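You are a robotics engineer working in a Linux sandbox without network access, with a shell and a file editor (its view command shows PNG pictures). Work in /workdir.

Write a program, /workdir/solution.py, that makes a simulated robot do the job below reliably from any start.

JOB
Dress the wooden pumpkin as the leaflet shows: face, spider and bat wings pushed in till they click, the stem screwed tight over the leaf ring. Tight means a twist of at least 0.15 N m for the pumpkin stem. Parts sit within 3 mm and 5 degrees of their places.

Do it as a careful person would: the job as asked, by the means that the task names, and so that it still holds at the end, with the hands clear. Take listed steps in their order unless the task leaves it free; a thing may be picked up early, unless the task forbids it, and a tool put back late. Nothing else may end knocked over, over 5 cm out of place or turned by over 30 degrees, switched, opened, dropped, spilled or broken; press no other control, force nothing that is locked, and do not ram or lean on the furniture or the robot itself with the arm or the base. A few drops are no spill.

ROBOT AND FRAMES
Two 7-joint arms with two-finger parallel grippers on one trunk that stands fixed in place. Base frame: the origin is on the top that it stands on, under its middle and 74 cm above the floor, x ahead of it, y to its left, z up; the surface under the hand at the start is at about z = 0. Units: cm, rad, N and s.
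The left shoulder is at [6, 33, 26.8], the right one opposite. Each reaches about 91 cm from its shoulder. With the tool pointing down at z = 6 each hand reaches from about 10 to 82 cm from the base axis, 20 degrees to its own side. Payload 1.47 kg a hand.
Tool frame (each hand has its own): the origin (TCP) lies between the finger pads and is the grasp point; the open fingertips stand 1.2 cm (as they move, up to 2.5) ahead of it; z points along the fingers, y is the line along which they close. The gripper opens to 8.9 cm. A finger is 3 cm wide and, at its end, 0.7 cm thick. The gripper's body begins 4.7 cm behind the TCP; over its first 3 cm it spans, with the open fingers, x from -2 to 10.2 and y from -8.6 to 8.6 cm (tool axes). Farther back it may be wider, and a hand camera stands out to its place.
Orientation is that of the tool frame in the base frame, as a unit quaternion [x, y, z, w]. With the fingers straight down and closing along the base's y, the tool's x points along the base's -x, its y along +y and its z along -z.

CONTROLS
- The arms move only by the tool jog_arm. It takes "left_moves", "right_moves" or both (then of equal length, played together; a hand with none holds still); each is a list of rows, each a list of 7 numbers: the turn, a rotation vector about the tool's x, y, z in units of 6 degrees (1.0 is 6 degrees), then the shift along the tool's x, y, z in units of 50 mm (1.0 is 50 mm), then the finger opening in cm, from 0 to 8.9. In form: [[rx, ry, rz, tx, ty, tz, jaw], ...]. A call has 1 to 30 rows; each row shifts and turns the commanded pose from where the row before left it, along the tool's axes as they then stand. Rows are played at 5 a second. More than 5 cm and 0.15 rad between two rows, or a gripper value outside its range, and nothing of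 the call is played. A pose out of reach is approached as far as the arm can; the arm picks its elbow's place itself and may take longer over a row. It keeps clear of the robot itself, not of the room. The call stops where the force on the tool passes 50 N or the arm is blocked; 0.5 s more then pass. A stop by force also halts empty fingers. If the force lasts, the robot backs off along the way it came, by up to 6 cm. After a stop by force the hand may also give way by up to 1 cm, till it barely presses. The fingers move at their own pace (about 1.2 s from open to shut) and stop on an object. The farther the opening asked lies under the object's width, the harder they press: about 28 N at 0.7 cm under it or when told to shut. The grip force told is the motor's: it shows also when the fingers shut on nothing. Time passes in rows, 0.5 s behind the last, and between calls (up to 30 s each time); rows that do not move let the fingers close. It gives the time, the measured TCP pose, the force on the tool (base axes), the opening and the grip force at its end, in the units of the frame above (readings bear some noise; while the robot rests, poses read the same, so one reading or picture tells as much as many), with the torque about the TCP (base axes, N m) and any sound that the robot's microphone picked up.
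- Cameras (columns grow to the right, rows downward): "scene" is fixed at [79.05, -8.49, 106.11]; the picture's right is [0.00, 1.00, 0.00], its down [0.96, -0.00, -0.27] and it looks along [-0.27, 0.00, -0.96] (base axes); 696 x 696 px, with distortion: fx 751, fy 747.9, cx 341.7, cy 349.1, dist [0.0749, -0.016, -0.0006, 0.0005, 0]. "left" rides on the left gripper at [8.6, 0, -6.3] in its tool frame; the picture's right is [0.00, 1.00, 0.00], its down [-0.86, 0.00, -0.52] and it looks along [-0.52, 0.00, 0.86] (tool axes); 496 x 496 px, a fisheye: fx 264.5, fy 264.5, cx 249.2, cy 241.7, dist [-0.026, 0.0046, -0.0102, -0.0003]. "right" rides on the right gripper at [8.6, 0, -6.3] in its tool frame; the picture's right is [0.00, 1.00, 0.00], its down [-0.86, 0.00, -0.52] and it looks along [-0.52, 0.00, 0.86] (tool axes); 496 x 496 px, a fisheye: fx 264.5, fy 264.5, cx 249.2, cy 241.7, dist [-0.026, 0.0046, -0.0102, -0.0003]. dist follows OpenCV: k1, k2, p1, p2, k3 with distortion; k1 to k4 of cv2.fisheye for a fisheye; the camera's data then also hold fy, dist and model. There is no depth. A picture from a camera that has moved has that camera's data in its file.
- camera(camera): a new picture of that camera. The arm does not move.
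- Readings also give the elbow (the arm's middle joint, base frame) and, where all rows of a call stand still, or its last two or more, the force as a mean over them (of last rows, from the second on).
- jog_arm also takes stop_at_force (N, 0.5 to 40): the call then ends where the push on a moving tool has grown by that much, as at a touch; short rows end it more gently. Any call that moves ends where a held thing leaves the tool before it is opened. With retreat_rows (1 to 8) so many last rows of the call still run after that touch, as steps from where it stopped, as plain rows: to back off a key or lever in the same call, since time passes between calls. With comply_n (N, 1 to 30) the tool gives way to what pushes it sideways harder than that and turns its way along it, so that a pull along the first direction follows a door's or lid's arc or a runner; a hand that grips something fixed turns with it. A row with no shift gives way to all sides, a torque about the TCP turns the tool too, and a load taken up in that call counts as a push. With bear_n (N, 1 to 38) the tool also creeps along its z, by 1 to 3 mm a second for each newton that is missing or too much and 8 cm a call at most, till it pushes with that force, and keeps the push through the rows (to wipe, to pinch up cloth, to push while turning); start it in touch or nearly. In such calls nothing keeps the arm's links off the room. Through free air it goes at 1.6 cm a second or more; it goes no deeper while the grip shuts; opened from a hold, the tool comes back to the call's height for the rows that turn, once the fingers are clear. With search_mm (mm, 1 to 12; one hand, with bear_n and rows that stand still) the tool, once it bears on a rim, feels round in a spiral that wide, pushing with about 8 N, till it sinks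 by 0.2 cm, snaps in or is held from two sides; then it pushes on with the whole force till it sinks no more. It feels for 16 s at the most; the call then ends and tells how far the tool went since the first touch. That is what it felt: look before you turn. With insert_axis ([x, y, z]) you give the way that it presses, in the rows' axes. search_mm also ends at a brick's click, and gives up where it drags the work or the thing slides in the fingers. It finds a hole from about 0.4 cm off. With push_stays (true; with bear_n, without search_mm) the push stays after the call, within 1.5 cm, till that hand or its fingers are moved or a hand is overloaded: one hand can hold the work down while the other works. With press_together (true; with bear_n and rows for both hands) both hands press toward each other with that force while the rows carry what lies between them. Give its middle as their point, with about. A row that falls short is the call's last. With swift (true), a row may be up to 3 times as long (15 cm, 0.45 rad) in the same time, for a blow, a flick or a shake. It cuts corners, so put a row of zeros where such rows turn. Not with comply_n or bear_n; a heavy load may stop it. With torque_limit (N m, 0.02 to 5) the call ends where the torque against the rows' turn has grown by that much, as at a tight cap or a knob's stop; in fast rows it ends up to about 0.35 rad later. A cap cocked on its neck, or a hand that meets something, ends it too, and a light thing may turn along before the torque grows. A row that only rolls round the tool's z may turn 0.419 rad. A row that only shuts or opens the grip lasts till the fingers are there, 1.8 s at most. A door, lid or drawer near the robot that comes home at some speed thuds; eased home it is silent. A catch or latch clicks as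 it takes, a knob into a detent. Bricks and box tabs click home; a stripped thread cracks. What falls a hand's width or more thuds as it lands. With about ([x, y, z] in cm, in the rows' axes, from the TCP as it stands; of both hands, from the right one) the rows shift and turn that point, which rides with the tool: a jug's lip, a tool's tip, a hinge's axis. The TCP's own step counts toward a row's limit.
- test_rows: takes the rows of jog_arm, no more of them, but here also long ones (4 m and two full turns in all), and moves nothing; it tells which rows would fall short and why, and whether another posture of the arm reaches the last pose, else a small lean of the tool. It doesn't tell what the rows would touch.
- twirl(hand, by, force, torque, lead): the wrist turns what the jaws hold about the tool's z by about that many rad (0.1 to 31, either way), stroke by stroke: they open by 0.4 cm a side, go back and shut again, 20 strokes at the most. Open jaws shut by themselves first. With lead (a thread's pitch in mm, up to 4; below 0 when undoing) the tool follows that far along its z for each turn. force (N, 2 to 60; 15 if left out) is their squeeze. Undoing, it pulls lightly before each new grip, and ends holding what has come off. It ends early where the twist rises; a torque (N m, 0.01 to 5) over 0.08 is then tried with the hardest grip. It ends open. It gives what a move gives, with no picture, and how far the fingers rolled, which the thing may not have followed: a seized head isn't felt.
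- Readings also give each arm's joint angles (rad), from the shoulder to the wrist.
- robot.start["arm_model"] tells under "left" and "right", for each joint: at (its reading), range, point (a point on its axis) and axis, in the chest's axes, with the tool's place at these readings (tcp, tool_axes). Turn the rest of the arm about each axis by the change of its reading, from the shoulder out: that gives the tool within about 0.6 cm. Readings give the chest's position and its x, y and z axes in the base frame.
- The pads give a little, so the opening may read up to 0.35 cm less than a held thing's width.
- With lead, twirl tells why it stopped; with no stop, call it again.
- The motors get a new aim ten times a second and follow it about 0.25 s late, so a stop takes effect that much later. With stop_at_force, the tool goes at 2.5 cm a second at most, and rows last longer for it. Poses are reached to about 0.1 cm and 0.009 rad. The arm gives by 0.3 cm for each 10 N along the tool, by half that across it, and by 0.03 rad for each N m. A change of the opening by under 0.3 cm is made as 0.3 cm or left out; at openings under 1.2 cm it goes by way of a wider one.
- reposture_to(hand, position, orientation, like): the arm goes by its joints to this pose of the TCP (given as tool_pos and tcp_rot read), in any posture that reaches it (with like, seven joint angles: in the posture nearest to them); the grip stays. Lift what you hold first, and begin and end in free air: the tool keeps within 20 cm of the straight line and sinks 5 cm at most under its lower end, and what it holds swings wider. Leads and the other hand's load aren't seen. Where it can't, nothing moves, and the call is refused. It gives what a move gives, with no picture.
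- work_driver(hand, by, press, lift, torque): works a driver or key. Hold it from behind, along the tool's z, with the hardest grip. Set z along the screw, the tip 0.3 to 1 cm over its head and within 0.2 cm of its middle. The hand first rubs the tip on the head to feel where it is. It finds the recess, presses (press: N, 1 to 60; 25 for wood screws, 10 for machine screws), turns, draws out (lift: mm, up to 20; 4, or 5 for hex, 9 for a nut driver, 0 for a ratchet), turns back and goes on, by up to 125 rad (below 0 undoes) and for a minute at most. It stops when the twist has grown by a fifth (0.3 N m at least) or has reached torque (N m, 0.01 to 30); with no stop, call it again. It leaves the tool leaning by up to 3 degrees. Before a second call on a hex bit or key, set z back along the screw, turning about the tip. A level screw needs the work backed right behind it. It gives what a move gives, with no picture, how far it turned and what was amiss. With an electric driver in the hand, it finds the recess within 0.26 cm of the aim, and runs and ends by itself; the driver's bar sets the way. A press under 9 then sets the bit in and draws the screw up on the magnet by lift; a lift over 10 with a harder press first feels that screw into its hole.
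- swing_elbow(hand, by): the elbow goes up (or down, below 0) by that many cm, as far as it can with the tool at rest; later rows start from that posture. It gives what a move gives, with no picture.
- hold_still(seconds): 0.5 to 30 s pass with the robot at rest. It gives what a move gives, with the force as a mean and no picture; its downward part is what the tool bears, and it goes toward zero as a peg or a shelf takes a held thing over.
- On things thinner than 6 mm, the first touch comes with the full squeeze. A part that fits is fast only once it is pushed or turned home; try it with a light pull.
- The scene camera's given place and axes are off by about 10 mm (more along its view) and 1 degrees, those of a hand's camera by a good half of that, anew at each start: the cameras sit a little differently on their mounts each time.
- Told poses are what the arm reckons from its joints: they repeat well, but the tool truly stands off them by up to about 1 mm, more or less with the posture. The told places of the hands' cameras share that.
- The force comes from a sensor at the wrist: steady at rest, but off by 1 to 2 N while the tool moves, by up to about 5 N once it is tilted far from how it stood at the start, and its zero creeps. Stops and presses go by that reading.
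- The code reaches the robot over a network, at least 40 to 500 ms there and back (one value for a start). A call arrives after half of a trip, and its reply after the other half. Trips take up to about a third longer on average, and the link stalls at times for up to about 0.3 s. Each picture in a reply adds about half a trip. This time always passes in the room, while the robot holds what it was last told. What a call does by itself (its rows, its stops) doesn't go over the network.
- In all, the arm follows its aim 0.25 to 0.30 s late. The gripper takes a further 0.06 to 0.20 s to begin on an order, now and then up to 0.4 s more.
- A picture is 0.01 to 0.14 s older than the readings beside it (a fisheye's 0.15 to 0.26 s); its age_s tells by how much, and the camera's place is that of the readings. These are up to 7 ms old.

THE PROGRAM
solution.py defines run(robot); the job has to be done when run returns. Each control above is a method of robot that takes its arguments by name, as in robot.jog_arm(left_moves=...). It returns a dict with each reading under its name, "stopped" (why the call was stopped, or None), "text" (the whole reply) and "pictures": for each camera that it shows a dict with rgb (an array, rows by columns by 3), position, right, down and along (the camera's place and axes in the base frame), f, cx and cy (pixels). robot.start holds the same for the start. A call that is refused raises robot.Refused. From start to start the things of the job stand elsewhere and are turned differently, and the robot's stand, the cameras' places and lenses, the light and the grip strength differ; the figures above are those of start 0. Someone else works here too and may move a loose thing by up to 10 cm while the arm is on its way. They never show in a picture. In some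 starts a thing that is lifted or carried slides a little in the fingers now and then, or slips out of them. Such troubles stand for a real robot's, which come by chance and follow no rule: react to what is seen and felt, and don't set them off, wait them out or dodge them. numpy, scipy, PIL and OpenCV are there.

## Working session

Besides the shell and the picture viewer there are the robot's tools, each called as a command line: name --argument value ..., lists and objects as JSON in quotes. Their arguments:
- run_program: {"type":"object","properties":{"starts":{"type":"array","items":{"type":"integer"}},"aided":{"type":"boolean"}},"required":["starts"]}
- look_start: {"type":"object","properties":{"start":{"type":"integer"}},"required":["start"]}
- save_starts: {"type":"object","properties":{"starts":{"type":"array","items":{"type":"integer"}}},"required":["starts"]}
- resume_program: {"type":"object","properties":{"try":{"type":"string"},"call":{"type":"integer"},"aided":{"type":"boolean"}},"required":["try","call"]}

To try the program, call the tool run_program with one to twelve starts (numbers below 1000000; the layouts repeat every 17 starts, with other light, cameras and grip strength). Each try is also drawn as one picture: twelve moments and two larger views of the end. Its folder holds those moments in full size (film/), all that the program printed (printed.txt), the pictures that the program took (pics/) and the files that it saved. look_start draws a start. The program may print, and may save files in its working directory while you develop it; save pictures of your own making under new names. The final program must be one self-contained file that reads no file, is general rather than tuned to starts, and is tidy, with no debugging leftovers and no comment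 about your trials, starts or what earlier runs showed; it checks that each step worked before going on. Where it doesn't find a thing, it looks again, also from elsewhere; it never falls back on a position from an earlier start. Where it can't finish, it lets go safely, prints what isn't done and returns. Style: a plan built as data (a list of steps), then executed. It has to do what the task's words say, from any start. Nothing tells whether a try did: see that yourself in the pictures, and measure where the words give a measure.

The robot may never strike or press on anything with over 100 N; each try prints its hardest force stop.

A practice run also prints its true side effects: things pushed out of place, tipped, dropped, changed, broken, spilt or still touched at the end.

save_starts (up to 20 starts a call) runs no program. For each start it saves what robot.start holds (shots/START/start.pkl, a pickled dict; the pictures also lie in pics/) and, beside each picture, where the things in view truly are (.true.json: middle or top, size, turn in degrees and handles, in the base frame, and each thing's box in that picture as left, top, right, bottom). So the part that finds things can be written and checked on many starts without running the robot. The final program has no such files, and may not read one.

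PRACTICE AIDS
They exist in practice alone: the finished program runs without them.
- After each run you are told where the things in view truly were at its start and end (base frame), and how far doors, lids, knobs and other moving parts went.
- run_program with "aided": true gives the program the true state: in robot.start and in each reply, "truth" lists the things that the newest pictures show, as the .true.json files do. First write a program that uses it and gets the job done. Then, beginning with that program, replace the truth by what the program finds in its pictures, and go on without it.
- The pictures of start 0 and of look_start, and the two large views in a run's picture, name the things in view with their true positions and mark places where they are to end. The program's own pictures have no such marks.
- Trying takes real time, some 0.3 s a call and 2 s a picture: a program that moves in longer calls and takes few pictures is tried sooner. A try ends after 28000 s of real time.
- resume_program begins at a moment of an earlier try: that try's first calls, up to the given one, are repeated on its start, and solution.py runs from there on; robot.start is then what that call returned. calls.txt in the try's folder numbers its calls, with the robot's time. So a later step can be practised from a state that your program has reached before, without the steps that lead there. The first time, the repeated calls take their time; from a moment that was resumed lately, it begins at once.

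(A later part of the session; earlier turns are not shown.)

```bash
cd /workdir/dev; cat m80_dress.py m90_run.py
```

```text
# ---------------------------------------------------------------- dressing the pumpkin

SNUG, TIGHT, PITCH, FIRST_TURN = 0.2, 0.3, 3.0, 4.0
STEM_FLATS, ACROSS_FLATS = 8, 2.42
ENTERED, NEARLY_HOME = 1.2, 0.55
TWIRLING_HAND = Shape([(UNKNOWN, lathe(profile)) for profile in ([(3.0, 14.5), (7.5, 20.0), (7.5, 23)], [(11.8, 22.5), (11.8, 36)])])


class Dresser(Carrier):
    """Fits the parts; one hand brings a part while the other holds the pumpkin."""

    def __init__(self, robot):
        super().__init__(robot)
        self.flat = None
        self.turn_in_doubt = False

    def record(self, name, part):
        self.things.remove(part)
        self.fitted += (name,)
        self.pumpkin.shape = pumpkin_shape(self.fitted)

    def sweep_room(self, angle, solids):
        """How far the things that stand out from the pumpkin stay from solids while it is turned."""
        corners = self.pumpkin.shape.corners
        corners = corners[(np.hypot(*corners[:, :2].T) > 9) | (corners[:, 2] > STUD_TOP - 0.1)]
        poses = [shift(0.5 * Z) @ self.pumpkin.pose @ spin(a * Z) for a in np.linspace(0, angle, 2 + int(abs(angle) * 12))]
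        return room_round([*self.solids(self.pumpkin), *solids], carry(poses, corners)).min()

    def on_top(self, height, yaw):
        """A tool pose over the pumpkin; once the stem is tight, square to its flats, so that a grip does not undo it."""
        if self.flat is not None:
            yaw -= wrap(STEM_FLATS * (yaw - yaw_of(self.pumpkin.pose) - self.flat)) / STEM_FLATS
        return downward((*self.pumpkin.pose[:2, 3], height), yaw)

    def hold_pumpkin(self, hand, angle, toward, solids=()):
        """Take the pumpkin from above and turn it, ending clear of the solids with the camera beside a heading."""
        height, width = handle(self.fitted)
        paths, penalties = [], []
        swings = [(swing, self.sweep_room(swing, self.hand_solids(other(hand))))
                  for swing in (angle, angle - 2 * np.pi * np.sign(angle))]
        for (swing, free), beside in itertools.product(swings, np.radians(np.arange(60, 301, 20))):
            tools = [self.on_top(height, toward + beside - swing) @ spin(-a * Z) for a in np.linspace(0, swing, 7)]
            room = hand_room(solids, np.array(tools[-1:]), width + LETTING_GO)[0]
            passing = hand_room(self.hand_solids(other(hand)), shift(Z) @ np.array(tools), width + 2)
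            unscrewing = swing > 0 and "stem" in self.fitted
            paths.append([shift(6 * Z) @ tools[0], *tools])
            penalties.append(unless(min(room, passing.min()) > 0.4 and (free > 0.5 or not swing))
                             + 0.2 * abs(swing) + 2 * unscrewing + abs(np.cos(yaw_of(tools[-1]) - toward)) - room)
        self.set_jaw(hand, width + 2)
        best = self.go(hand, paths, np.array(penalties))
        self.check_pumpkin([self.picture(each) for each in HANDS if each == hand or self.load(each)])
        self.glide(hand, self.on_top(height, yaw_of(paths[best][0])), stop_at_force=8)
        if not self.grasp(hand, width):
            self.lose(self.pumpkin, "was not between the fingers")
        if angle:
            self.turn_pumpkin(hand, swings[best * len(swings) // len(paths)][0])

    def turn_pumpkin(self, hand, swing):
        """Turn the held pumpkin. It is lifted for that if it is held by the thin stud, or did not follow the last time."""
        before, lift = self.tool(hand), 2.0 * self.turn_in_doubt if "stem" in self.fitted else 1.0
        self.turn_in_doubt = True
        if lift:
            self.jog(hand, shift(-lift * Z), rest=2)
        self.jog(hand, *[spin(-swing / 3 * Z)] * 3)
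        self.pumpkin.pose = self.pumpkin.pose @ spin(Z * (yaw_of(self.tool(hand)) - yaw_of(before)))
        if lift:
            self.jog(hand, shift((self.tool(hand)[2, 3] - before[2, 3] + 0.3) * Z), pace=0.4)
        if self.opening(hand) < EMPTY:
            self.lose(self.pumpkin, "has slipped out")

    def stand_aside(self, hand):
        """Make room over the pumpkin; a hand that holds a part stays low."""
        if not self.load(hand):
            self.park(hand)
            return
        tools = np.array([downward((48, self.pumpkin.pose[1, 3] + 30 * side_of(hand), z), side_of(hand) * yaw)
                          for z in (12, 16, 20) for yaw in np.arange(5) * np.pi / 4])
        self.go(hand, tools[:, None], unless(self.clearance(hand, tools) > 1.5) + 0.05 * tools[:, 2, 3])

    def stand_by(self, part, name, roll=0.0):
        """Bring a held part before where its seat will be; gives the seat and the turn that the pumpkin needs."""
        hand, pumpkin = part.carrier, self.pumpkin
        room = seat_room(name, self.fitted, inv(part.pose), self.opening(hand), held=True)
        angles = wrap(side_of(hand) * np.radians((60, 75, 90, 105, 120)) - facing(pumpkin.pose @ SEATS[name]))
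        angles = np.where(np.abs(angles) < 0.15, 0.0, angles) if name in HOLES else [0.0]
        choices = list(itertools.product(seats_of(name)[room > min(0.5, room.max() - 0.01)], angles, (9, 13, 17)))
        last = [shift(4 * Z)] + [spin(-a * Z) for a in np.linspace(0, roll, 1 + int(1.5 * roll))]
        paths = np.array([pumpkin.pose @ spin(angle * Z) @ seat @ [shift(far * Z), *last] @ inv(part.pose)
                          for seat, angle, far in choices])
        space = self.clearance(hand, paths, self.solids(pumpkin) + self.hand_solids(other(hand))).min(1)
        reach = np.hypot(*pumpkin.shape.corners[:, :2].T).max()
        swept = Shape([(UNKNOWN, lathe([(reach, 6), (reach, 14)])), (UNKNOWN, lathe([(12, 19), (12, 27)]))])
        apart = self.clearance(hand, paths[:, 0], [(swept, pumpkin.pose)])
        penalties = [0.02 * far + 0.5 * bool(angle) + 2 * (name in HOLES and near < 0.5)
                     for (_, angle, far), near in zip(choices, apart)]
        return choices[self.go(hand, paths, penalties + unless(space > 0.8) - 0.4 * space)][:2]

    def both_views(self, hand):
        return [self.picture(hand), self.picture(other(hand)).showing(None, 0.15)]

    def line_up(self, part, seat, entry):
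        """Bring a held part just in front of its seat, measuring both with both cameras on the way."""
        hand, views, planned = part.carrier, [], self.pumpkin.pose
        for out in (entry + 3.0, entry + 1.0, entry + 0.35):
            views += self.both_views(hand)
            before = part.pose
            if not self.check_load(part, views[-2:]):
                raise Setback(f"the {part.kind} does not sit in the fingers as it should")
            if gap(before, part.pose)[0] > 0.5 or before[:3, 2] @ part.pose[:3, 2] < 0.98:
                raise Setback(f"the {part.kind} has slid in the fingers")
            self.check_pumpkin(views)
            self.turn_in_doubt = gap(planned, self.pumpkin.pose)[1] > 0.25
            if self.turn_in_doubt:
                raise Setback("the pumpkin has not turned as it should")
            self.glide(hand, self.pumpkin.pose @ seat @ shift(out * Z) @ inv(part.pose), pace=1.0)

    def short_of(self, part, seat):
        """How far a held part still is from its seat."""
        return (inv(self.pumpkin.pose @ seat) @ self.place_of(part))[2, 3]

    def make_sure_in(self, part, seat, most):
        """Draw a held part out again unless it has come to a halt within a distance of its seat."""
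        if not (self.clicked or -NEARLY_HOME < self.short_of(part, seat) < most):
            self.jog(part.carrier, shift(6 * part.pose[:3, 2]), pace=0.5)
            raise Setback(f"the {part.kind} does not go in")

    def slide_on(self, part, seat):
        """Slide a lined-up part in until it meets resistance, feeling for the hole if it meets the rim."""
        hand, way, self.clicked = part.carrier, -part.pose[:3, 2], False
        self.jog(hand, shift((self.short_of(part, seat) + 0.1) * way), pace=0.15, stop_at_force=6)
        dbg('slide', self.short_of(part, seat), self.force(hand))  #D
        if self.short_of(part, seat) > NEARLY_HOME and not self.clicked:
            self.jog(hand, rest=10, bear_n=8, search_mm=4, insert_axis=way.tolist())
            dbg('searched', p6(inv(self.pumpkin.pose @ seat) @ self.place_of(part)), self.force(hand))  #D
        self.make_sure_in(part, seat, ENTERED)

    def press(self, hand, way, zero, most, steps):
        """Push in small steps, giving way sideways, until something clicks or the force is reached; then ease off."""
        for _ in range(steps):
            felt = self.felt(hand, zero)
            push = -felt @ way
            dbg('press', push, felt)  #D
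            if self.clicked or push > most:
                break
            self.jog(hand, shift(0.15 * way + 0.03 * (felt + push * way)), rest=2)
        self.ease(hand, zero)

    def tug(self, hand, way, zero):
        """Tells whether what a hand grips holds against a light pull."""
        for _ in range(8):
            self.jog(hand, shift(-0.12 * way), rest=2)
            dbg('pull', self.felt(hand, zero))  #D
            if self.felt(hand, zero) @ way > 3.0:
                self.ease(hand, zero)
                return True
        return False

    def push_in(self, name):
        """Push a pegged part into its hole until it clicks."""
        part = self.fetch(name)
        hand, holder = part.carrier, other(part.carrier)
        self.park(holder)
        seat, angle = self.stand_by(part, name)
        goal = self.pumpkin.pose @ spin(angle * Z) @ seat
        self.hold_pumpkin(holder, angle, facing(goal), [(gripper(self.opening(hand) + LETTING_GO), goal @ inv(part.pose))])
        if not any(self.jog(holder, rest=30, bear_n=push, comply_n=2, push_stays=True) for push in (30, 22, 15)):
            raise Setback("the pumpkin cannot be held down")
        self.line_up(part, seat, PEG_LENGTH)
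        way, zero = -part.pose[:3, 2], self.force(hand)
        self.slide_on(part, seat)
        self.press(hand, way, zero, 16, 16)
        back = part.shape.corners[:, 2].max() - FREE_FOOT[part.kind] + 1.5
        if not self.clicked:
            self.check_load(part, self.both_views(hand))
            self.make_sure_in(part, seat, NEARLY_HOME)
            self.press_home(part, seat, back, zero)
        self.let_go(hand, back + 2.0, -way)
        self.record(name, part)
        dbg('in', name, self.clicked, (self.picture(hand), true_of(part.kind, self.pumpkin.pose @ seat))[1])  #D
        self.let_go(holder, 6.0)

    def press_home(self, part, seat, back, zero):
        """Let go of a stiff part and press on its head with the shut fingers; with no click, try it with a pull."""
        hand, grip, place = part.carrier, part.pose, self.pumpkin.pose @ seat
        held, width = self.tool(hand), self.opening(hand)
        self.let_go(hand, back, grip[:3, 2])
        clear, top = self.tool(hand), apply(place, (part.shape.corners[:, 2].max() + 0.6 + fingertip(0)) * Z)
        self.set_jaw(hand, 0.0)
        self.glide(hand, pose(frame(-place[:3, 2], held[:3, 0]), top), pace=0.5, rest=2)
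        if not self.jog(hand, shift(1.6 * Z), pace=0.15, stop_at_force=5):
            self.press(hand, Z, zero, 40, 24)
        if self.clicked:
            return
        self.glide(hand, clear, pace=0.5)
        self.set_jaw(hand, width + LETTING_GO)
        self.jog(hand, inv(clear) @ held, pace=0.5, stop_at_force=6)
        if not self.grasp(hand, width):
            self.lose(part, "has fallen out of its hole")
        part.carrier, part.pose = hand, grip
        if not self.tug(hand, -grip[:3, 2], zero):
            raise Setback(f"the {part.kind} has not clicked")

    def ways_to_steady(self, name, angle=0.0):
        """Grips on a fitted part that leave room to turn the stem, with their paths and penalties, after a turn."""
        place, options = self.pumpkin.pose @ spin(angle * Z), self.fitting_grips(name).repeat(3)
        for k, tilt in ((1, -0.13), (2, 0.13)):
            options.tool[k::3] = options.tool[k::3] @ pose(turn(tilt * Y), -abs(tilt) * Z)
        tools = place @ SEATS[name] @ options.tool
        room = hand_room([(TWIRLING_HAND, place), *self.solids(self.pumpkin)], tools, options.opening)
        return options, np.stack([tools @ shift(-7 * Z), tools], 1), 3 * options.cost - 3 * room + unless(room > 0.6)

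    def steady(self, hand):
        """Keep the pumpkin from turning by holding a part that is on it."""
        self.stand_aside(other(hand))
        headings = side_of(hand) * np.radians((60, 75, 90, 105, 120))
        turns = [(name, angle * (abs(angle) > 0.15)) for name in ("mouth", "left wing", "right wing") if name in self.fitted
                 for angle in wrap(headings - facing(self.pumpkin.pose @ SEATS[name]))]
        costs = [self.postures(hand, *self.ways_to_steady(name, angle)[1:])[0].min() + 2 * bool(angle) + 0.2 * abs(angle)
                 for name, angle in turns]
        name, angle = turns[np.argmin(costs + self.whims(costs))]
        if angle:
            self.hold_pumpkin(hand, angle, facing(self.pumpkin.pose @ SEATS[name]) + angle)
            self.let_go(hand, 6.0)
        options, paths, penalties = self.ways_to_steady(name)
        self.set_jaw(hand, options.opening[np.isfinite(penalties)].max(initial=1.0))
        grip, views = options[self.go(hand, paths, penalties)], []
        dbg('steady', name, angle, np.degrees(facing(self.pumpkin.pose @ SEATS[name])), grip.tool[:3, 2], grip.tool[:3, 0], grip.cost, grip.width, min(penalties))  #D
        self.set_jaw(hand, grip.opening)
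        for back, care in ((2.2, {}), (0.0, {"stop_at_force": 6})):
            views.append(self.picture(hand))
            self.check_pumpkin(views)
            self.glide(hand, self.pumpkin.pose @ SEATS[name] @ grip.tool @ shift(-back * Z), pace=1.0, **care)
        if not self.grasp(hand, grip.width):
            raise Setback(f"the {hand} hand missed the {name}")

    def bring_over_stud(self, name, roll=0.0):
        """Fetch the ring or the stem and line it up over the stud; gives the part and its seat."""
        part = self.fetch(name)
        self.steady(other(part.carrier))
        seat = self.stand_by(part, name, roll)[0]
        self.line_up(part, seat, STUD_TOP - seat[2, 3])
        return part, seat

    def lay_on(self, name):
        """Lay the leaf ring over the stud."""
        part, seat = self.bring_over_stud(name)
        self.slide_on(part, seat)
        self.record(name, part)
        for hand in (part.carrier, other(part.carrier)):
            self.let_go(hand)

    def start_thread(self, name):
        """Set the stem on the stud and turn it until its thread holds against a light pull."""
        part, seat = self.bring_over_stud(name, FIRST_TURN)
        hand, way, zero = part.carrier, -part.pose[:3, 2], self.force(part.carrier)
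        self.jog(hand, shift(1.2 * way), pace=0.15, stop_at_force=4)
        dbg('touch', self.short_of(part, seat), self.force(hand) - zero)  #D
        self.jog(hand, rest=10, bear_n=6, search_mm=3, insert_axis=way.tolist())
        dbg('searched', p6(inv(self.pumpkin.pose @ seat) @ self.place_of(part)), self.force(hand) - zero)  #D
        self.jog(hand, *[spin(FIRST_TURN / 3 * way)] * 3, spin_pace=0.14, bear_n=5, about=part.pose[:3, 3].tolist())
        dbg('turned', self.short_of(part, seat), self.force(hand) - zero)  #D
        self.ease(hand, zero)
        if not self.tug(hand, way, zero):
            raise Setback("the stem's thread has not caught")
        self.record(name, part)
        self.let_go(hand, 3.0)

    def stem_stands_high(self, views):
        """Whether the stem is seen to stand well above the leaf ring."""
        place = self.pumpkin.pose @ SEATS["stem"]
        below = pumpkin_shape(tuple(name for name in self.fitted if name != "stem"))
        fit = max((fit_outline(SHAPES["stem"], shift(up * Z) @ place, views, (0.1, 0.1, 0.3, 0.01, 0.01, 0.01),
                               covers=[(below, self.pumpkin.pose)]) for up in (0, 0.7)), key=first)
        dbg('stem seen', fit.support, fit.length, fit.pose[:3, 3] - place[:3, 3], true_of('stem'), true_of('ring'), true_of('wooden'))  #D
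        return fit.support > 0.5 and fit.pose[2, 3] - place[2, 3] > 0.5

    def tighten(self, name):
        """Screw the stem down until it takes more than the twist that counts as tight."""
        if not self.all_of("pumpkin"):
            self.survey()
        hand = max(HANDS, key=self.jaw.get)
        if self.jaw[other(hand)]:
            self.steady(other(hand))
        height = SEATS[name][2, 3] + 2.0 + fingertip(2.5)
        paths = [[self.on_top(height + up, yaw) @ spin(roll * Z)
                  for up, roll in ((4, 0), (0, 0), (0, 1), (0, 0), (0, -1))] for yaw in np.arange(8) * np.pi / 4]
        self.set_jaw(hand, 4.0)
        best = self.go(hand, paths)
        self.check_pumpkin(self.both_views(hand))
        self.glide(hand, self.on_top(height, yaw_of(paths[best][0])), stop_at_force=8)
        snug = self.flat is not None
        for _ in range(7):
            if snug and self.wind(hand):
                break
            snug = "torque asked" in self.twirl(hand, 2 * np.pi, SNUG)
        else:
            raise Setback("the stem does not get tight")
        self.let_go(hand, 4.0)
        if self.stem_stands_high(self.both_views(other(hand))):
            self.glide(hand, self.tool(hand) @ shift(4.0 * Z), stop_at_force=8)
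            self.flat = None
            self.twirl(hand, -2.0, 2 * TIGHT)
            raise Setback("the stem is stuck above the leaf ring")
        self.let_go(other(hand))

    def twirl(self, hand, angle, torque):
        """Turn the stem on its thread; tells why that ended early, if it did."""
        self.call("twirl", hand=hand, by=angle, force=15, torque=torque, lead=float(np.copysign(PITCH, angle)))
        self.jaw[hand] = self.opening(hand)
        return self.reading["stopped"] or ""

    def wind(self, hand):
        """Grip the snug stem by two flats and turn it on in small steps; tells whether the twist rose far enough."""
        for back in (0.0, 0.14, 0.14, 0.14, 0.14, 0.14):
            self.set_jaw(hand, ACROSS_FLATS + LETTING_GO)
            self.jog(hand, spin(-back * Z), rest=2)
            zero = self.reading[f"{hand}_moment"][2]
            if not self.grasp(hand, ACROSS_FLATS):
                raise Setback("the fingers missed the stem")
            if self.opening(hand) < ACROSS_FLATS + 0.05:
                break
        for _ in range(16):
            self.jog(hand, spin(0.025 * Z), rest=2)
            dbg('wind', self.reading[f"{hand}_moment"][2] - zero, self.opening(hand))  #D
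            if self.reading[f"{hand}_moment"][2] - zero > TIGHT:
                self.flat = yaw_of(self.tool(hand)) - yaw_of(self.pumpkin.pose)
                return True
        return False

    def recover(self):
        """After a setback: let go of all but a part that is still held, and draw back."""
        with contextlib.suppress(Setback):
            self.call("hold_still", seconds=1.5)
        for hand in sorted(HANDS, key=lambda each: not self.load(each)):
            with contextlib.suppress(Setback):
                back = 5.0 * (self.room(hand, self.joints(hand), self.bulk(hand))[0] < 2.0)
                if self.load(hand) and (self.jaw[other(hand)] or gap(*map(self.tool, HANDS))[0] > 8):
                    self.jog(hand, shift(-back * Z), pace=1.0)
                elif not self.load(hand):
                    self.let_go(hand, back)
        for hand in HANDS:
            with contextlib.suppress(Setback):
                if not self.load(hand):
                    self.park(hand)

    def empty_hands(self):
        for hand in HANDS:
            if self.load(hand):
                self.put_down(self.load(hand))

    def attempt(self, action, *arguments, tries=9):
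        """Do something, beginning anew after each setback, now and then from scratch; tells whether it worked."""
        for done in range(tries):
            self.setbacks = done
            try:
                if done and done % 3 == 0:
                    self.empty_hands()
                    self.survey()
                action(self, *arguments)
                return True
            except (Setback, self.robot.Refused, ValueError, IndexError) as setback:
                print(f"Setback: {setback}.")
                dbg('SETBACK', setback, *[f.name for f in traceback.extract_tb(setback.__traceback__)])  #D
                self.recover()
        return False
# ---------------------------------------------------------------- the plan

Step = collections.namedtuple("Step", "action seat words")

PLAN = [
    Step(Dresser.push_in, "nose", "push the nose in"),
    Step(Dresser.push_in, "mouth", "push the mouth in"),
    Step(Dresser.push_in, "left eye", "push the first eye in"),
    Step(Dresser.push_in, "right eye", "push the second eye in"),
    Step(Dresser.lay_on, "leaf ring", "lay the leaf ring over the stud"),
    Step(Dresser.start_thread, "stem", "set the stem on its thread"),
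    Step(Dresser.tighten, "stem", "screw the stem tight"),
    Step(Dresser.push_in, "spider", "push the spider in"),
    Step(Dresser.push_in, "left wing", "push the first wing in"),
    Step(Dresser.push_in, "right wing", "push the second wing in"),
    Step(Dresser.tighten, "stem", "make sure that the stem is still tight after serving as a handle"),
]


def run(robot):
    dresser = Dresser(robot)
    left_to_do = list(PLAN)
    while left_to_do and dresser.attempt(left_to_do[0].action, left_to_do[0].seat):
        print(f"Done: {left_to_do.pop(0).words}.")
    dresser.attempt(Dresser.empty_hands, tries=3)
    for hand in HANDS:
        dresser.attempt(Dresser.park, hand, tries=3)
    for step in left_to_do:
        print(f"Not done: {step.words}.")
```

```bash
cd /workdir/dev; cat m35_find.py; cat b.sh f.sh e21.py
```

```text
# ---------------------------------------------------------------- finding things

CELL = 0.4
TABLE = box(np.arange(156) * CELL + 12, np.arange(360) * CELL - 72, [0]).reshape(156, 360, 3)
ON_TABLE = (0.5, 0.5, 0.05, 0.003, 0.003, 0.05)


def charts(views, points, covers):
    """For each view: the colours that it shows at a grid of points over the table, and which of them it shows."""
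    for view in views:
        seen = view.shows(points[1::3, 1::3], covers).repeat(3, 0).repeat(3, 1)
        yield view.colour_at(view.pixels(points)), ndimage.binary_erosion(seen, iterations=2)


def spots(views, materials, points, size, covers, least):
    """Points of a grid where the views agree on a blot of the materials; the plainest first."""
    votes, voters = 0.0, 0.7
    for colours, seen in charts(views, points, covers):
        votes += seen * np.max([likeness(material, colours) for material in materials], axis=0)
        voters += seen
    inner, outer = (ndimage.gaussian_filter((votes / voters) ** 2, k * size / CELL) for k in (1, 3.5))
    blots = inner - 2 * outer
    peaks = (blots == ndimage.maximum_filter(blots, int(4 * size / CELL) + 1)) & (blots > least)
    return points[peaks][np.argsort(-blots[peaks])]


def beside_boards(points, boards):
    """How far points lie beside the boards, seen from above."""
    flat = points * (1, 1, 0) + BOARD_TOP / 2 * Z
    return np.min([np.full(flat.shape[:-1], 9.0)] + [SHAPES["board"].distance(apply(inv(T), flat)) for T in boards], 0)


def find_bulky(kind, guesses, views, covers):
    """The pose of a large thing, if it is near one of the guesses."""
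    shape, tried = SHAPES[kind], []
    for guess in guesses:
        patches = [Patch(view, apply(guess, shape.middle), shape.radius + 8, covers, 60) for view in views]
        match, T = seek(shape, guess, patches, 3.0, 0.16, 5)
        free = room_round(covers, apply(T, shape.middle[None]))[0] > 2.9
        if free and match > 0.2 * sum(patch.area(shape, T) for patch in patches) + 100:
            fit = fit_outline(shape, T, views, ON_TABLE, covers=covers, reaches=(20, 12, 6, 3, 2))
            tried.append((fit.support * fit.length, fit.pose))
    return max(tried, key=first)[1] if tried else None


def find_leaflet(views):
    return find_bulky("leaflet", [upright(20, 0, np.pi / 2)], views, ())


def find_bin(views, covers):
    places = spots(views, [TEAL], TABLE + 6 * Z, 6.0, covers, 0.005)
    places = places[places[:, 0] < 62][:6]
    return find_bulky("bin", [upright(*place[:2], yaw) for place in places for yaw in (0, np.pi / 2)], views, covers)


def find_boards(views, covers):
    """The poses of the boards on which the parts are kept."""
    edges, voters = 0.0, 1.0
    for colours, seen in charts(views, TABLE + 2.1 * Z, covers):
        along, across = np.gradient(np.log(colours + 0.1).mean(2))
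        edges += seen * (along + 1j * across) ** 2 / (along ** 2 + across ** 2 + 0.05 ** 2)
        voters += seen
    shape = SHAPES["board top"]
    points, along = (a[np.abs(shape.edges[1][:, 2]) < 0.5] @ (1, 1j, 0) for a in shape.edges[:2])
    reach = int(shape.radius / CELL) + 2
    yaws, agreement = np.radians(np.arange(0, 180, 2)), []
    for spun in np.exp(1j * yaws):
        rim = np.zeros((2 * reach + 1, 2 * reach + 1), complex)
        cells = np.round(points * spun / CELL)
        rim[reach + cells.real.astype(int), reach + cells.imag.astype(int)] = -np.conj(along * spun) ** 2
        agreement.append(signal.fftconvolve(edges / voters, rim / np.abs(rim).sum(), "same").real)
    best, boards = np.max(agreement, axis=0), []
    for _ in range(2):
        i, j = np.unravel_index(best.argmax(), best.shape)
        guess = upright(*TABLE[i, j, :2], yaws[np.argmax([a[i, j] for a in agreement])])
        fit = fit_outline(shape, guess, views, ON_TABLE, covers=covers, reaches=(4, 3, 2))
        if best[i, j] > 0.45 and fit.support > 0.6:
            boards.append(upright(*fit.pose[:2, 3], yaw_of(fit.pose)))
        best[np.linalg.norm(TABLE - TABLE[i, j], axis=2) < 19] = 0
    return boards


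def fit_pumpkin(fitted, guess, views, covers):
    """Fit the pumpkin by its holes, its stud and the parts that are on it."""
    return fit_outline(pumpkin_shape(fitted), upright(*guess[:2, 3], yaw_of(guess)), views,
                       (0.25, 0.25, 0.1, 0.003, 0.003, 0.08), covers=covers, skip=(ORANGE, GREEN),
                       reaches=(10, 6, 3, 2), centre=(0, 0, 0))


def holes_seen(fitted, poses, views, covers):
    """For each pose of the pumpkin, how well the views show holes or parts where it has them."""
    seats = np.array([seat for seat, _ in HOLES.values()])
    dots = carry(poses[:, None] @ seats, np.vstack([lathe([(0.4, 0)], 6), lathe([(1.4, 0)], 6)]))
    normals, total = (poses[:, None] @ seats)[..., :3, 2], 0.0
    for view in views:
        colours = view.colour_at(view.pixels(dots))
        rim = np.where([name in fitted for name in HOLES], 0.7, likeness(ORANGE, colours[:, :, 6:]).mean(2) ** 2)
        hole = likeness(HOLE, colours[:, :, :6]).mean(2) ** 0.5 * rim
        facing = ramp((unit(view.eye - dots.mean(2)) * normals).sum(2), 0.2, 0.5)
        total += ((hole - 0.2) * facing * view.shows(dots.mean(2), covers)).sum(1)
    return total


def find_pumpkin(fitted, views, covers):
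    shape = pumpkin_shape(())
    for place in spots(views, [ORANGE], TABLE + 7 * Z, 4.0, covers, 0.1)[:3]:
        patches = [Patch(view, place, 13, covers, 44) for view in views]
        x, y = seek(shape, upright(*place[:2], 0), patches, 1.0, 0.5)[1][:2, 3]
        near = np.array([-0.4, 0, 0.4])
        poses = np.array([upright(*guess) for guess in box(x + near, y + near, np.radians(np.arange(0, 360, 3)))])
        fit = fit_pumpkin(fitted, poses[holes_seen(fitted, poses, views, covers).argmax()], views, covers)
        if fit.support > 0.4 and fit.length > 100:
            return fit.pose
    return None


Sighting = collections.namedtuple("Sighting", "merit kind pose support")


def differ(a, b):
    """Whether two sightings tell of another kind or of another way of lying."""
    alike = (a.pose[:3, :3] * b.pose[:3, :3]).sum(0)
    return a.kind != b.kind or alike[2] < 0.9 or (a.kind not in ROUND and alike[0] < 0.9)


def lying_poses(kind, place, boards):
    """The ways in which a part may lie or stand with its head at a place: a list of turned poses for each."""
    shape = SHAPES[kind]
    downs = shape.rests
    if kind in ROUND:
        downs = downs[np.unique(downs[:, 2].round(1), return_index=True)[1]]
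    if kind == "ring":
        downs = downs[downs[:, 2] < 0.5]
    outside = beside_boards(place, boards)
    levels = [0.0] * bool(outside > -1.0) + [BOARD_TOP] * bool(outside < 0.0)
    stances = [pose(frame(-down, (0.7, 0.5, 0.3)).T) for down in downs]
    stances = [shift((level - apply(T, shape.corners)[:, 2].min()) * Z) @ T for T in stances for level in levels]
    if kind in PEGGED and outside < -1.0:
        stances.append(shift(BOARD_TOP * Z))
    for T in stances:
        yaws = np.arange(1 if kind in ("eye", "spider") and abs(T[2, 2]) > 0.99 else 16) * np.pi / 8
        yield [upright(*place[:2], yaw) @ shift(-apply(T, shape.head) * (1, 1, 0)) @ T for yaw in yaws]


def refit(kind, guess, views, covers, doubt=0.3):
    """Fit a part that lies near a pose."""
    axes = frame(Z, guess[:3, 2] + 1e-3 * guess[:3, 0])
    rocking = 0.15 if kind == "mouth" and abs(guess[2, 2]) < 0.9 else 0.01
    return fit_outline(SHAPES[kind], guess, views, (doubt, doubt, 0.05, rocking, 0.01, doubt), axes, covers)


def spider_turn(T, views, covers, most=np.pi):
    """Turn a spider about its peg until its legs and eyes are where the views show them: the agreement and the pose."""
    dots, paint = spider_paint()
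    turned = np.array([np.roll(paint, k, axis=1) for k in range(paint.shape[1])])
    points, normals = apply(T, dots), unit(dots - np.minimum(dots[..., 2:], 0.8) * Z) @ T[:3, :3].T
    agreement, total = np.zeros(len(turned)), 1e-9
    for view in views:
        weight = ramp((unit(view.eye - points) * normals).sum(2), 0.3, 0.6) * view.shows(points, covers) + 1e-9
        a, b = (v - (v * weight).sum((-2, -1), keepdims=True) / weight.sum()
                for v in (turned, view.colour_at(view.pixels(points))[..., 2]))
        share = weight.sum() / np.linalg.norm(view.eye - T[:3, 3]) ** 2
        agreement += share * (weight * a * b).sum((1, 2)) / np.sqrt((weight * a * a).sum((1, 2)) * (weight * b * b).sum() + 1e-9)
        total += share
    angles = wrap(2 * np.pi * np.arange(len(turned)) / len(turned))
    best = (agreement - unless(np.abs(angles) <= most)).argmax()
    return agreement[best] / total, T @ spin(Z * angles[best])


def stem_ends(T, views, covers):
    """How well the views show a hole in the stem's foot and none in its top: the agreement and the pose."""
    agreement, total = 0.0, 0.3
    for view, (height, way) in itertools.product(views, ((0, -1), (STEM_HEIGHT, 1))):
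        dots = apply(T, lathe([(0.25, height), (0.9, height)], 8))
        weight = ramp(way * unit(view.eye - dots[0]) @ T[:3, 2], 0.15, 0.4) * view.shows(dots, covers).all()
        middle, rim = np.median(view.colour_at(view.pixels(dots))[:, 0].reshape(2, 8), axis=1) + 0.02
        agreement -= way * weight * (ramp(middle / rim, 0.85, 0.6) - 0.5)
        total += weight
    return 0.5 + agreement / total, T


MARKINGS = {"spider": spider_turn, "stem": stem_ends}


def identify(place, kinds, views, covers, boards):
    """Which of some kinds of part lies at a place, and how; the likeliest first."""
    views = [view for view in views if view.shows(place + np.eye(3), covers).any()]
    views = sorted(views, key=lambda view: np.linalg.norm(view.eye - place))[:5]
    radius = max(SHAPES[kind].radius for kind in kinds) + 1.0
    patches = [Patch(view, place, radius, covers, 34) for view in views]
    rough = []
    for kind in kinds if views else ():
        shape = SHAPES[kind]
        for poses in lying_poses(kind, place, boards):
            best = max(poses, key=lambda T: sum(patch.match(shape, T) for patch in patches))
            match, centred = seek(shape, best, patches, 0.4, 0.0, 2)
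            if match < -0.5 * len(patches):
                continue
            moved = centred @ inv(best)
            matches = np.array([sum(patch.match(shape, moved @ T) for patch in patches) for T in poses])
            peaks = np.flatnonzero(matches == ndimage.maximum_filter1d(matches, 5, mode="wrap"))
            rough += [(matches[i], kind, moved @ poses[i]) for i in peaks]
    sightings = []
    for _, kind, guess in sorted(rough, key=first, reverse=True)[:8]:
        shape = SHAPES[kind]
        fit = refit(kind, seek(shape, guess, patches, 0.2, 0.2, 2)[1], views, covers)
        match = sum(patch.match(shape, fit.pose) for patch in patches) / len(patches)
        agreement, T = MARKINGS[kind](fit.pose, views, covers) if kind in MARKINGS else (0.5, fit.pose)
        sightings.append(Sighting(max(match, 0.0) * ramp(fit.support, 0.35, 1.0) * (0.25 + 1.5 * agreement), kind, T, fit.support))
    return sorted(sightings, key=first, reverse=True)


def find_parts(wanted, views, covers, boards):
    """A sighting, or None, for each of the wanted kinds."""
    points = TABLE + (0.9 + BOARD_TOP * (beside_boards(TABLE, boards) < 0))[..., None] * Z
    options = []
    for materials in {PARTS[kind] for kind in wanted}:
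        kinds = [kind for kind in wanted if PARTS[kind] == materials]
        places = spots(views, materials, points, 0.9, covers, 0.04)
        for place in places[np.abs(places[:, 1]) < 60][:len(kinds) + 6]:
            seen = identify(place, set(kinds), views, [*covers, *[(SHAPES["board"], T) for T in boards]], boards)
            options.append([next((each for each in seen if each.kind == kind), None) for kind in wanted])
    merits = np.array([[each.merit if each else 0.0 for each in row] for row in options]).reshape(-1, len(wanted))
    result = [None] * len(wanted)
    for row, column in zip(*linear_sum_assignment(merits, maximize=True)):
        if merits[row, column] > 0.1:
            result[column] = options[row][column]
    return result
#!/bin/bash
cd /workdir/dev; for f in m[0-9]*.py devwrap.py dev9.py "$@"; do cat $f; echo; echo; done > ../solution.py
#!/bin/bash
# final build: the modules without debug lines
cd /workdir/dev; python - <<'P'
import glob,re
parts=[]
for f in sorted(glob.glob('m[0-9]*.py')):
    lines=[l for l in open(f).read().strip('\n').split('\n') if not l.rstrip().endswith('#D')]
    parts.append('\n'.join(lines))
open('../solution.py','w').write(parts[0]+'\n\n'+'\n\n\n'.join(parts[1:])+'\n')
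P
python -m pyflakes ../solution.py 2>/dev/null; wc -l ../solution.py
_attempt.__kwdefaults__['tries']=5
```

```bash
cd /workdir; grep -h "SETBACK" runs/025_start*/printed.txt | cut -c1-200 | sed 's/^[^S]*SETBACK//' | sort | uniq -c | sort -rn; grep -n "SETBACK" runs/025_start34/printed.txt | cut -c1-200; cat dev/m40_arm.py | sed -n 1,141p
```

```text
# ---------------------------------------------------------------- arms and hands

WIDE = 8.8
PAD = 1.5


def fingertip(opening):
    """How far the fingertips stand ahead of the TCP."""
    return np.sqrt(5.5 ** 2 - (opening / 2 - 0.9) ** 2) - 3.08


@functools.lru_cache(maxsize=None)
def gripper_in_steps(millimetres):
    h, tip = millimetres / 20, fingertip(millimetres / 10)
    out = min(h + 5.1, 8.7)
    finger = [np.vstack([box((0.16 - x, x - 0.16), y, (end,)), box((-x, x), y, (end - 0.16, tip - 3.9))])
              for x, y, end in ((PAD, (h + 0.2, h + 0.7), tip), (PAD - 0.05, (h, h + 0.25), tip - 0.12))]
    finger.append(box((-0.78, 0.78), (h + 0.2, h + 1.35), (tip - 4.3, tip - 1.15)))
    knuckle = np.vstack([box((-1.55, 1.55), (h, h + 1.9), (tip - 3.6,)), box((-1.4, 1.4), (0.5, 4.0), (-7.0,)),
                         box((-0.8, 0.8), (out,), (-3.5 - 0.4 * h, -7.2)), box((-0.8, 0.8), (5.0,), (-8.6,))])
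    body = [np.vstack([box((-2.2, 2.2), (-4.5, 4.5), (-4.6,)), box((-2.2, 2.2), (-5.1, 5.1), (-5.5, -11.0)),
                       lathe([(4.0, -12.0), (4.0, -18.0)], 8)]),
            box((-5.6, -2.5), (-1.7, 1.7), (-11.6, -7.9)),
            apply(MOUNT, box((-1.7, 1.7), (-1.7, 1.7), (-2.9, -1.0))),
            np.vstack([box((3.5,), (-0.6, 0.6), (-12.6, -11.2)), box((9.0,), (-0.6, 0.6), (-9.6, -8.4))])]
    half = [(DARK, piece) for piece in finger] + [(UNKNOWN, knuckle)]
    return Shape(half + [(material, piece * (1, -1, 1)) for material, piece in half] + [(UNKNOWN, p) for p in body], 0.2)


def gripper(opening):
    return gripper_in_steps(int(round(10 * max(opening, 0.0))))


def hand_balls(opening):
    """Balls (x, y, z, radius) that cover a hand, in its tool frame."""
    h, tip = opening / 2, fingertip(opening)
    half = [(x, h + y, tip - 0.1, 0.1) for x in (-1.35, 1.35) for y in (0.15, 0.6)]
    half += [(x, h + 0.35, tip - 0.38, 0.38) for x in (-1.13, -0.57, 0, 0.57, 1.13)]
    half += [(x, h + 0.35, tip - back, 0.4) for x in (-1.13, 1.13) for back in (1.0, 1.6, 2.3, 3.0)]
    half += [(x, h + 0.8, tip - back, 0.62) for x in (-0.3, 0.3) for back in (1.6, 2.4, 3.2)]
    half += [(x, y, -5.6, 1.2) for x in (-1.15, 1.15) for y in (0.8, 2.3, 3.7)]
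    half += [(0, h + 1.6, tip - 5.2, 1.9), (0, min(h + 3.3, 6.8), -5.2 - 0.25 * h, 2.2),
             (0, 3.0, -7.8, 2.8), (0, 0.8, -7.8, 2.8), (0, 1.7, -11.5, 4.0)]
    middle = [(0, 0, -15.5, 5.0), (-4.0, 0, -9.8, 2.8), (9.4, 0, -7.6, 2.6), (6.3, 0, -10.3, 1.8)]
    return np.vstack([half, np.array(half) * (1, -1, 1, 1), middle])


def hand_room(solids, tools, openings):
    """How far an empty hand stays from the table and the solids, for each tool pose with its opening."""
    room, openings = np.zeros(len(tools)), np.broadcast_to(openings, len(tools))
    for opening in np.unique(openings):
        balls, rows = hand_balls(opening), openings == opening
        room[rows] = room_round(solids, carry(tools[rows], balls[:, :3]), balls[:, 3], 2.0).min(-1)
    return room


class Arm:
    """Kinematics and bulk of one arm. All methods work on batches of postures."""

    # Balls round the links of the upright arm: link, x, y and z from the shoulder, radius.
    BULK = [(0, 0, 0, 0, 6), (1, 0, 7.3, 0, 6), (1, 0, 7.3, 5.5, 6.3), (1, 0, 2.5, 6, 6.3), (1, 0, 7.3, 11, 6.6),
            (1, 0, 2, 10.5, 6.8), (1, 0, 0, 17, 5.5), (2, 2, 0, 23.5, 6), (2, 5.3, 1.5, 29.3, 6.7),
            (3, 5.3, -6.5, 29.3, 6.5), (3, -1, -6, 36.5, 6.3), (3, -2.5, 0, 37, 6), (3, -2.5, 0, 42, 5.5),
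            (3, -2.5, 0, 48, 5.5), (4, -2.5, 0, 53, 6.5), (4, -2.5, -1, 58, 7.5), (4, -2.5, -1, 63.5, 8),
            (5, -9.3, 0, 63.5, 6.3), (5, -10.1, 0, 68.5, 5)]
    SEEDS = [(0, 0.2, swivel, 1.8, roll, bend, 0) for swivel in (0, -0.8, 0.8)
             for roll, bend in ((0, 1.0), (-1.5, 1.2), (1.5, 1.2), (0, -0.8))]

    def __init__(self, model, chest):
        self.at = np.array(model["at"])
        self.low, self.high = np.array(model["range"]).T
        self.low[3] = 0.45
        self.points = apply(chest, model["point"])
        self.axes = unit(np.array(model["axis"]) @ chest[:3, :3].T)
        self.tool = chest @ pose(frame(model["tool_axes"][2], model["tool_axes"][0]), model["tcp"])
        self.skew = np.cross(np.eye(3), self.axes[:, None, :])
        self.shoulder = self.points[0]
        straight = self.links(np.zeros(7))[0]
        self.owners = [link for link, *_ in self.BULK]
        self.centres = np.array([apply(inv(straight[k]), self.shoulder + place) for k, *place, _ in self.BULK])
        self.radii = np.array([radius for *_, radius in self.BULK], float)

    def links(self, q):
        """How each link is displaced from the model's posture."""
        d = (np.atleast_2d(q) - self.at)[:, :, None, None]
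        R = np.eye(3) + np.sin(d) * self.skew + (1 - np.cos(d)) * (self.skew @ self.skew)
        A = np.zeros(R.shape[:2] + (4, 4))
        A[..., :3, :3] = R
        A[..., :3, 3] = self.points - np.einsum("njab,jb->nja", R, self.points)
        A[..., 3, 3] = 1
        for j in range(1, 7):
            A[:, j] = A[:, j - 1] @ A[:, j]
        return A

    def forward(self, q):
        return self.links(q)[:, 6] @ self.tool

    def balls(self, q, hand):
        """Centres and radii of the links' balls followed by the given ones of the hand."""
        A = self.links(q)[:, self.owners + [6] * len(hand)]
        centres = np.vstack([self.centres, apply(self.tool, hand[:, :3])])
        return np.einsum("njab,jb->nja", A[..., :3, :3], centres) + A[..., :3, 3], np.r_[self.radii, hand[:, 3]]

    def strain(self, q):
        """How awkward postures are, and the slope of that."""
        squeeze = np.maximum(0, 0.6 - (self.high - q)) - np.maximum(0, 0.6 - (q - self.low))
        ease = np.array([0.05, 0.2, 0.5, 0, 0.05, 0, 0])
        flipped = np.minimum(q - 0.3, 0) * np.eye(7)[5]
        return (4 * squeeze ** 2 + ease * q ** 2 + flipped ** 2).sum(-1), 8 * squeeze + 2 * ease * q + 2 * flipped

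    def solve(self, goals, q, rounds, relax=0.0, wrapping=False):
        """Postures near q that reach the goals, and whether they do."""
        for _ in range(rounds):
            A = self.links(q)
            T = A[:, 6] @ self.tool
            axes = np.einsum("njab,jb->nja", A[..., :3, :3], self.axes)
            points = np.einsum("njab,jb->nja", A[..., :3, :3], self.points) + A[..., :3, 3]
            Jt = np.concatenate([np.cross(axes, T[:, None, :3, 3] - points) / 30, axes], 2)
            J = Jt.transpose(0, 2, 1)
            miss = np.c_[(goals[..., :3, 3] - T[:, :3, 3]) / 30,
                         turn_vector(goals[..., :3, :3] @ T[:, :3, :3].transpose(0, 2, 1))]
            drift = -relax * self.strain(q)[1][..., None]
            step = (drift + Jt @ np.linalg.solve(J @ Jt + 1e-3 * np.eye(6), miss[..., None] - J @ drift))[..., 0]
            q = q + step * np.minimum(1, 0.6 / np.maximum(np.abs(step).max(1, keepdims=True), 1e-9))
            if wrapping:
                q = np.c_[np.clip(q, self.low + 0.1, self.high - 0.1)[:, :6], wrap(q[:, 6])]
            else:
                q = np.clip(q, self.low + 0.1, self.high - 0.1)
        return q, np.linalg.norm(miss, axis=1) < 3e-3

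    def reach(self, goals, near):
        """Many postures for each of the goals: the goal's number and the posture."""
        seeds = np.tile(np.vstack([self.SEEDS, near]), (len(goals), 1, 1))
        wrists = goals[:, :3, 3] - 24 * goals[:, :3, 2] - self.shoulder
        seeds[:, :-1, 0] = np.arctan2(wrists[:, 1:2], wrists[:, :1]) * np.sign(self.axes[0, 2]) - seeds[:, :-1, 2]
        which = np.repeat(np.arange(len(goals)), seeds.shape[1])
        q = self.solve(goals[which], seeds.reshape(-1, 7), 8, wrapping=True)[0]
        swung = np.abs(seeds[..., 2].ravel()) > 0.3
        which, q = np.r_[which, which[swung]], np.r_[self.solve(goals[which], q, 10, relax=0.15)[0], q[swung]]
        q, good = self.solve(goals[which], q, 5)
        return which[good], q[good]
```

```bash
cd /workdir; cat dev/l.sh; cat dev/devwrap.py dev/dev9.py; for r in runs/025_start*; do W=170 dev/l.sh $(basename $r) 'xxxx' | grep "SETBACK"; done | head -80
```

```text
#!/bin/bash
# short view of a debug log: l.sh RUN [extra grep -v pattern]
sed 's/\( | \)\?stops so far: [0-9]*, the hardest at [0-9]* N//; s/  */ /g; s/\[ /[/g; s/ \]/]/g; s/-0\. /0 /g; s/\b0\./\./g; s/the force on the tool changed by as much as was asked/touch/; s/; the commanded pose.*//; s/it sank and bears again, or is held from two sides/sank/' /workdir/runs/$1/dbg.txt | grep -v "> *\$\|\] press ${P:-}\|identify [a-z]*\$${2:+\\|$2}" | cut -c1-${W:-150}
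import pickle, time, os, traceback
np.set_printoptions(precision=2,suppress=True,linewidth=170)
class Logged:
    def __init__(s,robot):
        s.r=robot; s.log=[]; s.start=dict(robot.start); s.Refused=robot.Refused; s.t0=time.time(); s.n0=0; s.truth=robot.start.get('truth')
        if 'arm_model' not in s.start: s.start['arm_model']=pickle.load(open('/workdir/shots/0/start.pkl','rb'))['arm_model']
    def __getattr__(s,name):
        def f(**k):
            t=time.time()
            try: r=getattr(s.r,name)(**k)
            except s.Refused as e:
                dbg('REFUSED',name,e); s.log.append(('refused',k,{},0)); raise
            s.log.append((name,k,r,time.time()-t))
            if r.get('truth') and name=='camera': s.truth=r['truth']
            extra=[l for l in r['text'].split('\n') if l and not l.startswith(('left_','right_','chest','clock','taken','stops so')) and 'allow a turn' not in l]
            if extra: dbg('   <%s>'%name,' | '.join(extra).replace("; the commanded pose now lies on the row's line, as far along as the tool got",''))
            return r
        return f
    def n(s): return s.n0+sum(l[0]!='refused' for l in s.log)
    def save(s):
        pickle.dump([('start',{},s.start,0)]+s.log,open('log.pkl','wb'))
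        print('real %.0f s, in calls %.0f s, pictures %d'%(time.time()-s.t0,sum(l[3] for l in s.log),sum(l[0]=='camera' for l in s.log)))
ROBOT=None
def dbg(*a):
    with open('dbg.txt','a') as f: print('[%d]'%(ROBOT.n() if ROBOT else 0),*[('%.2f'%x if isinstance(x,float) else x) for x in a],file=f)
def p6(T): return np.r_[T[:3,3],np.degrees(turn_vector(T))]
MID={'nose':(0,0,-.1),'mouth':(0,0,-.1),'eye':(0,0,-.1),'spider':(0,0,.15),'ring':(0,0,.45),'stem':(0,0,1.8),'wing':(0,.4,2.7)}
def true_of(name,T=None):
    ts=[t for t in ROBOT.truth or [] if t['name'].endswith(name) or t['name'].startswith(name)]
    if not ts: return ''
    if T is None: t=ts[0]; return 'TRUE %s %s %s'%(t['centre'],t['yaw'],t['tilt'])
    if name=='wooden': return 'ERR %s yaw %.1f/%d'%(apply(T,(0,.1,7.1))-ts[0]['centre'],np.degrees(yaw_of(T)),ts[0]['yaw'])
    c=apply(T,MID[name]); t=min(ts,key=lambda t:np.linalg.norm(c-t['centre']))
    return 'ERR %s tilt %d/%d yaw %d/%d'%(c-t['centre'],round(np.degrees(np.arccos(np.clip(T[2,2],-1,1)))),t['tilt'],round(np.degrees(yaw_of(T))),t['yaw'])
_run=run; _attempt=Dresser.attempt; _print=print
RESUME=None
def print(*a,**k):
    if not a[0].startswith('Done'): _print(*a,**k)
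def state_of(d): return dict(things=[(t.kind,t.pose,t.carrier) for t in d.things],fitted=d.fitted,jaw=dict(d.jaw),mount=dict(d.mount),sightings={h:list(d.sightings[h]) for h in HANDS},arm_model=ROBOT.start['arm_model'])
STATES={}; NSTEP=0
def attempt(self,action,*a,**k):
    global NSTEP,RESUME
    if RESUME:
        s=RESUME; RESUME=None; self.fitted=s['fitted']; self.jaw=s['jaw']; self.mount=s['mount']; self.sightings=s['sightings']; self.things=[]
        for kind,T,c in s['things']:
            t=Thing(kind,pumpkin_shape(self.fitted) if kind=='pumpkin' else SHAPES[kind],T); t.carrier=c; self.things.append(t)
    dbg('=====',NSTEP,action.__name__,*[x for x in a if isinstance(x,str)],'t %.0f'%self.reading['clock'],'real %.0f'%(time.time()-ROBOT.t0))
    STATES[ROBOT.n()]=dict(state_of(self),step=NSTEP); pickle.dump(STATES,open('states.pkl','wb')); NSTEP+=1
    return _attempt(self,action,*a,**k)
Dresser.attempt=attempt
def resume(folder,call):
    global RESUME,NSTEP,N0
    STATES.update({k:v for k,v in pickle.load(open(f'/workdir/runs/{folder}/states.pkl','rb')).items() if k<=call})
    RESUME=STATES[call]; NSTEP=RESUME['step']; N0=call; del PLAN[:NSTEP]
N0=0
def run(robot):
    global ROBOT
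    ROBOT=robot=Logged(robot); robot.n0=N0
    if RESUME: robot.start['arm_model']=RESUME['arm_model']
    try: _run(robot)
    except Exception: dbg(traceback.format_exc()); _print(traceback.format_exc()[-700:])
    finally: robot.save()
[120] SETBACK the right arm finds no free way attempt push_in stand_by go travel
[124] SETBACK the right arm finds no free way attempt push_in stand_by go travel
[511] SETBACK the pumpkin is not where it was attempt push_in line_up check_pumpkin lose
[566] SETBACK the left arm has no room to go on attempt push_in press_home glide
[583] SETBACK the wing is not where it was attempt push_in fetch pick_up locate lose
[653] SETBACK the right hand fell short attempt push_in line_up glide
[665] SETBACK the pumpkin is not where it was attempt push_in hold_pumpkin check_pumpkin lose
[375] SETBACK the spider has moved attempt push_in fetch pick_up follow
[388] SETBACK the spider is not where it was attempt push_in fetch pick_up locate lose
[457] SETBACK the pumpkin has not turned as it should attempt push_in line_up
[558] SETBACK the pumpkin is not where it was attempt push_in line_up check_pumpkin lose
[589] SETBACK the pumpkin has not turned as it should attempt push_in line_up
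[659] SETBACK the pumpkin has not turned as it should attempt push_in line_up
[85] SETBACK the pumpkin is not where it was attempt push_in hold_pumpkin check_pumpkin lose
[114] SETBACK the mouth has slid in the fingers attempt push_in line_up
[480] SETBACK the spider has slipped out attempt push_in fetch hand_over travel call lose
[570] SETBACK the spider does not go in attempt push_in make_sure_in
[265] SETBACK the eye has slipped out attempt push_in fetch hand_over travel call lose
[314] SETBACK the left arm cannot get there attempt push_in fetch pick_up drag_out go
[328] SETBACK the eye is not where it was attempt push_in fetch pick_up locate lose
[360] SETBACK the eye is not where it was attempt push_in fetch pick_up locate lose
[401] SETBACK no eye is to be seen attempt push_in fetch
[32] SETBACK the fingers had no room round the nose attempt push_in fetch pick_up
[254] SETBACK the eye has slid in the fingers attempt push_in line_up
[410] SETBACK the spider has moved attempt push_in fetch pick_up follow
```

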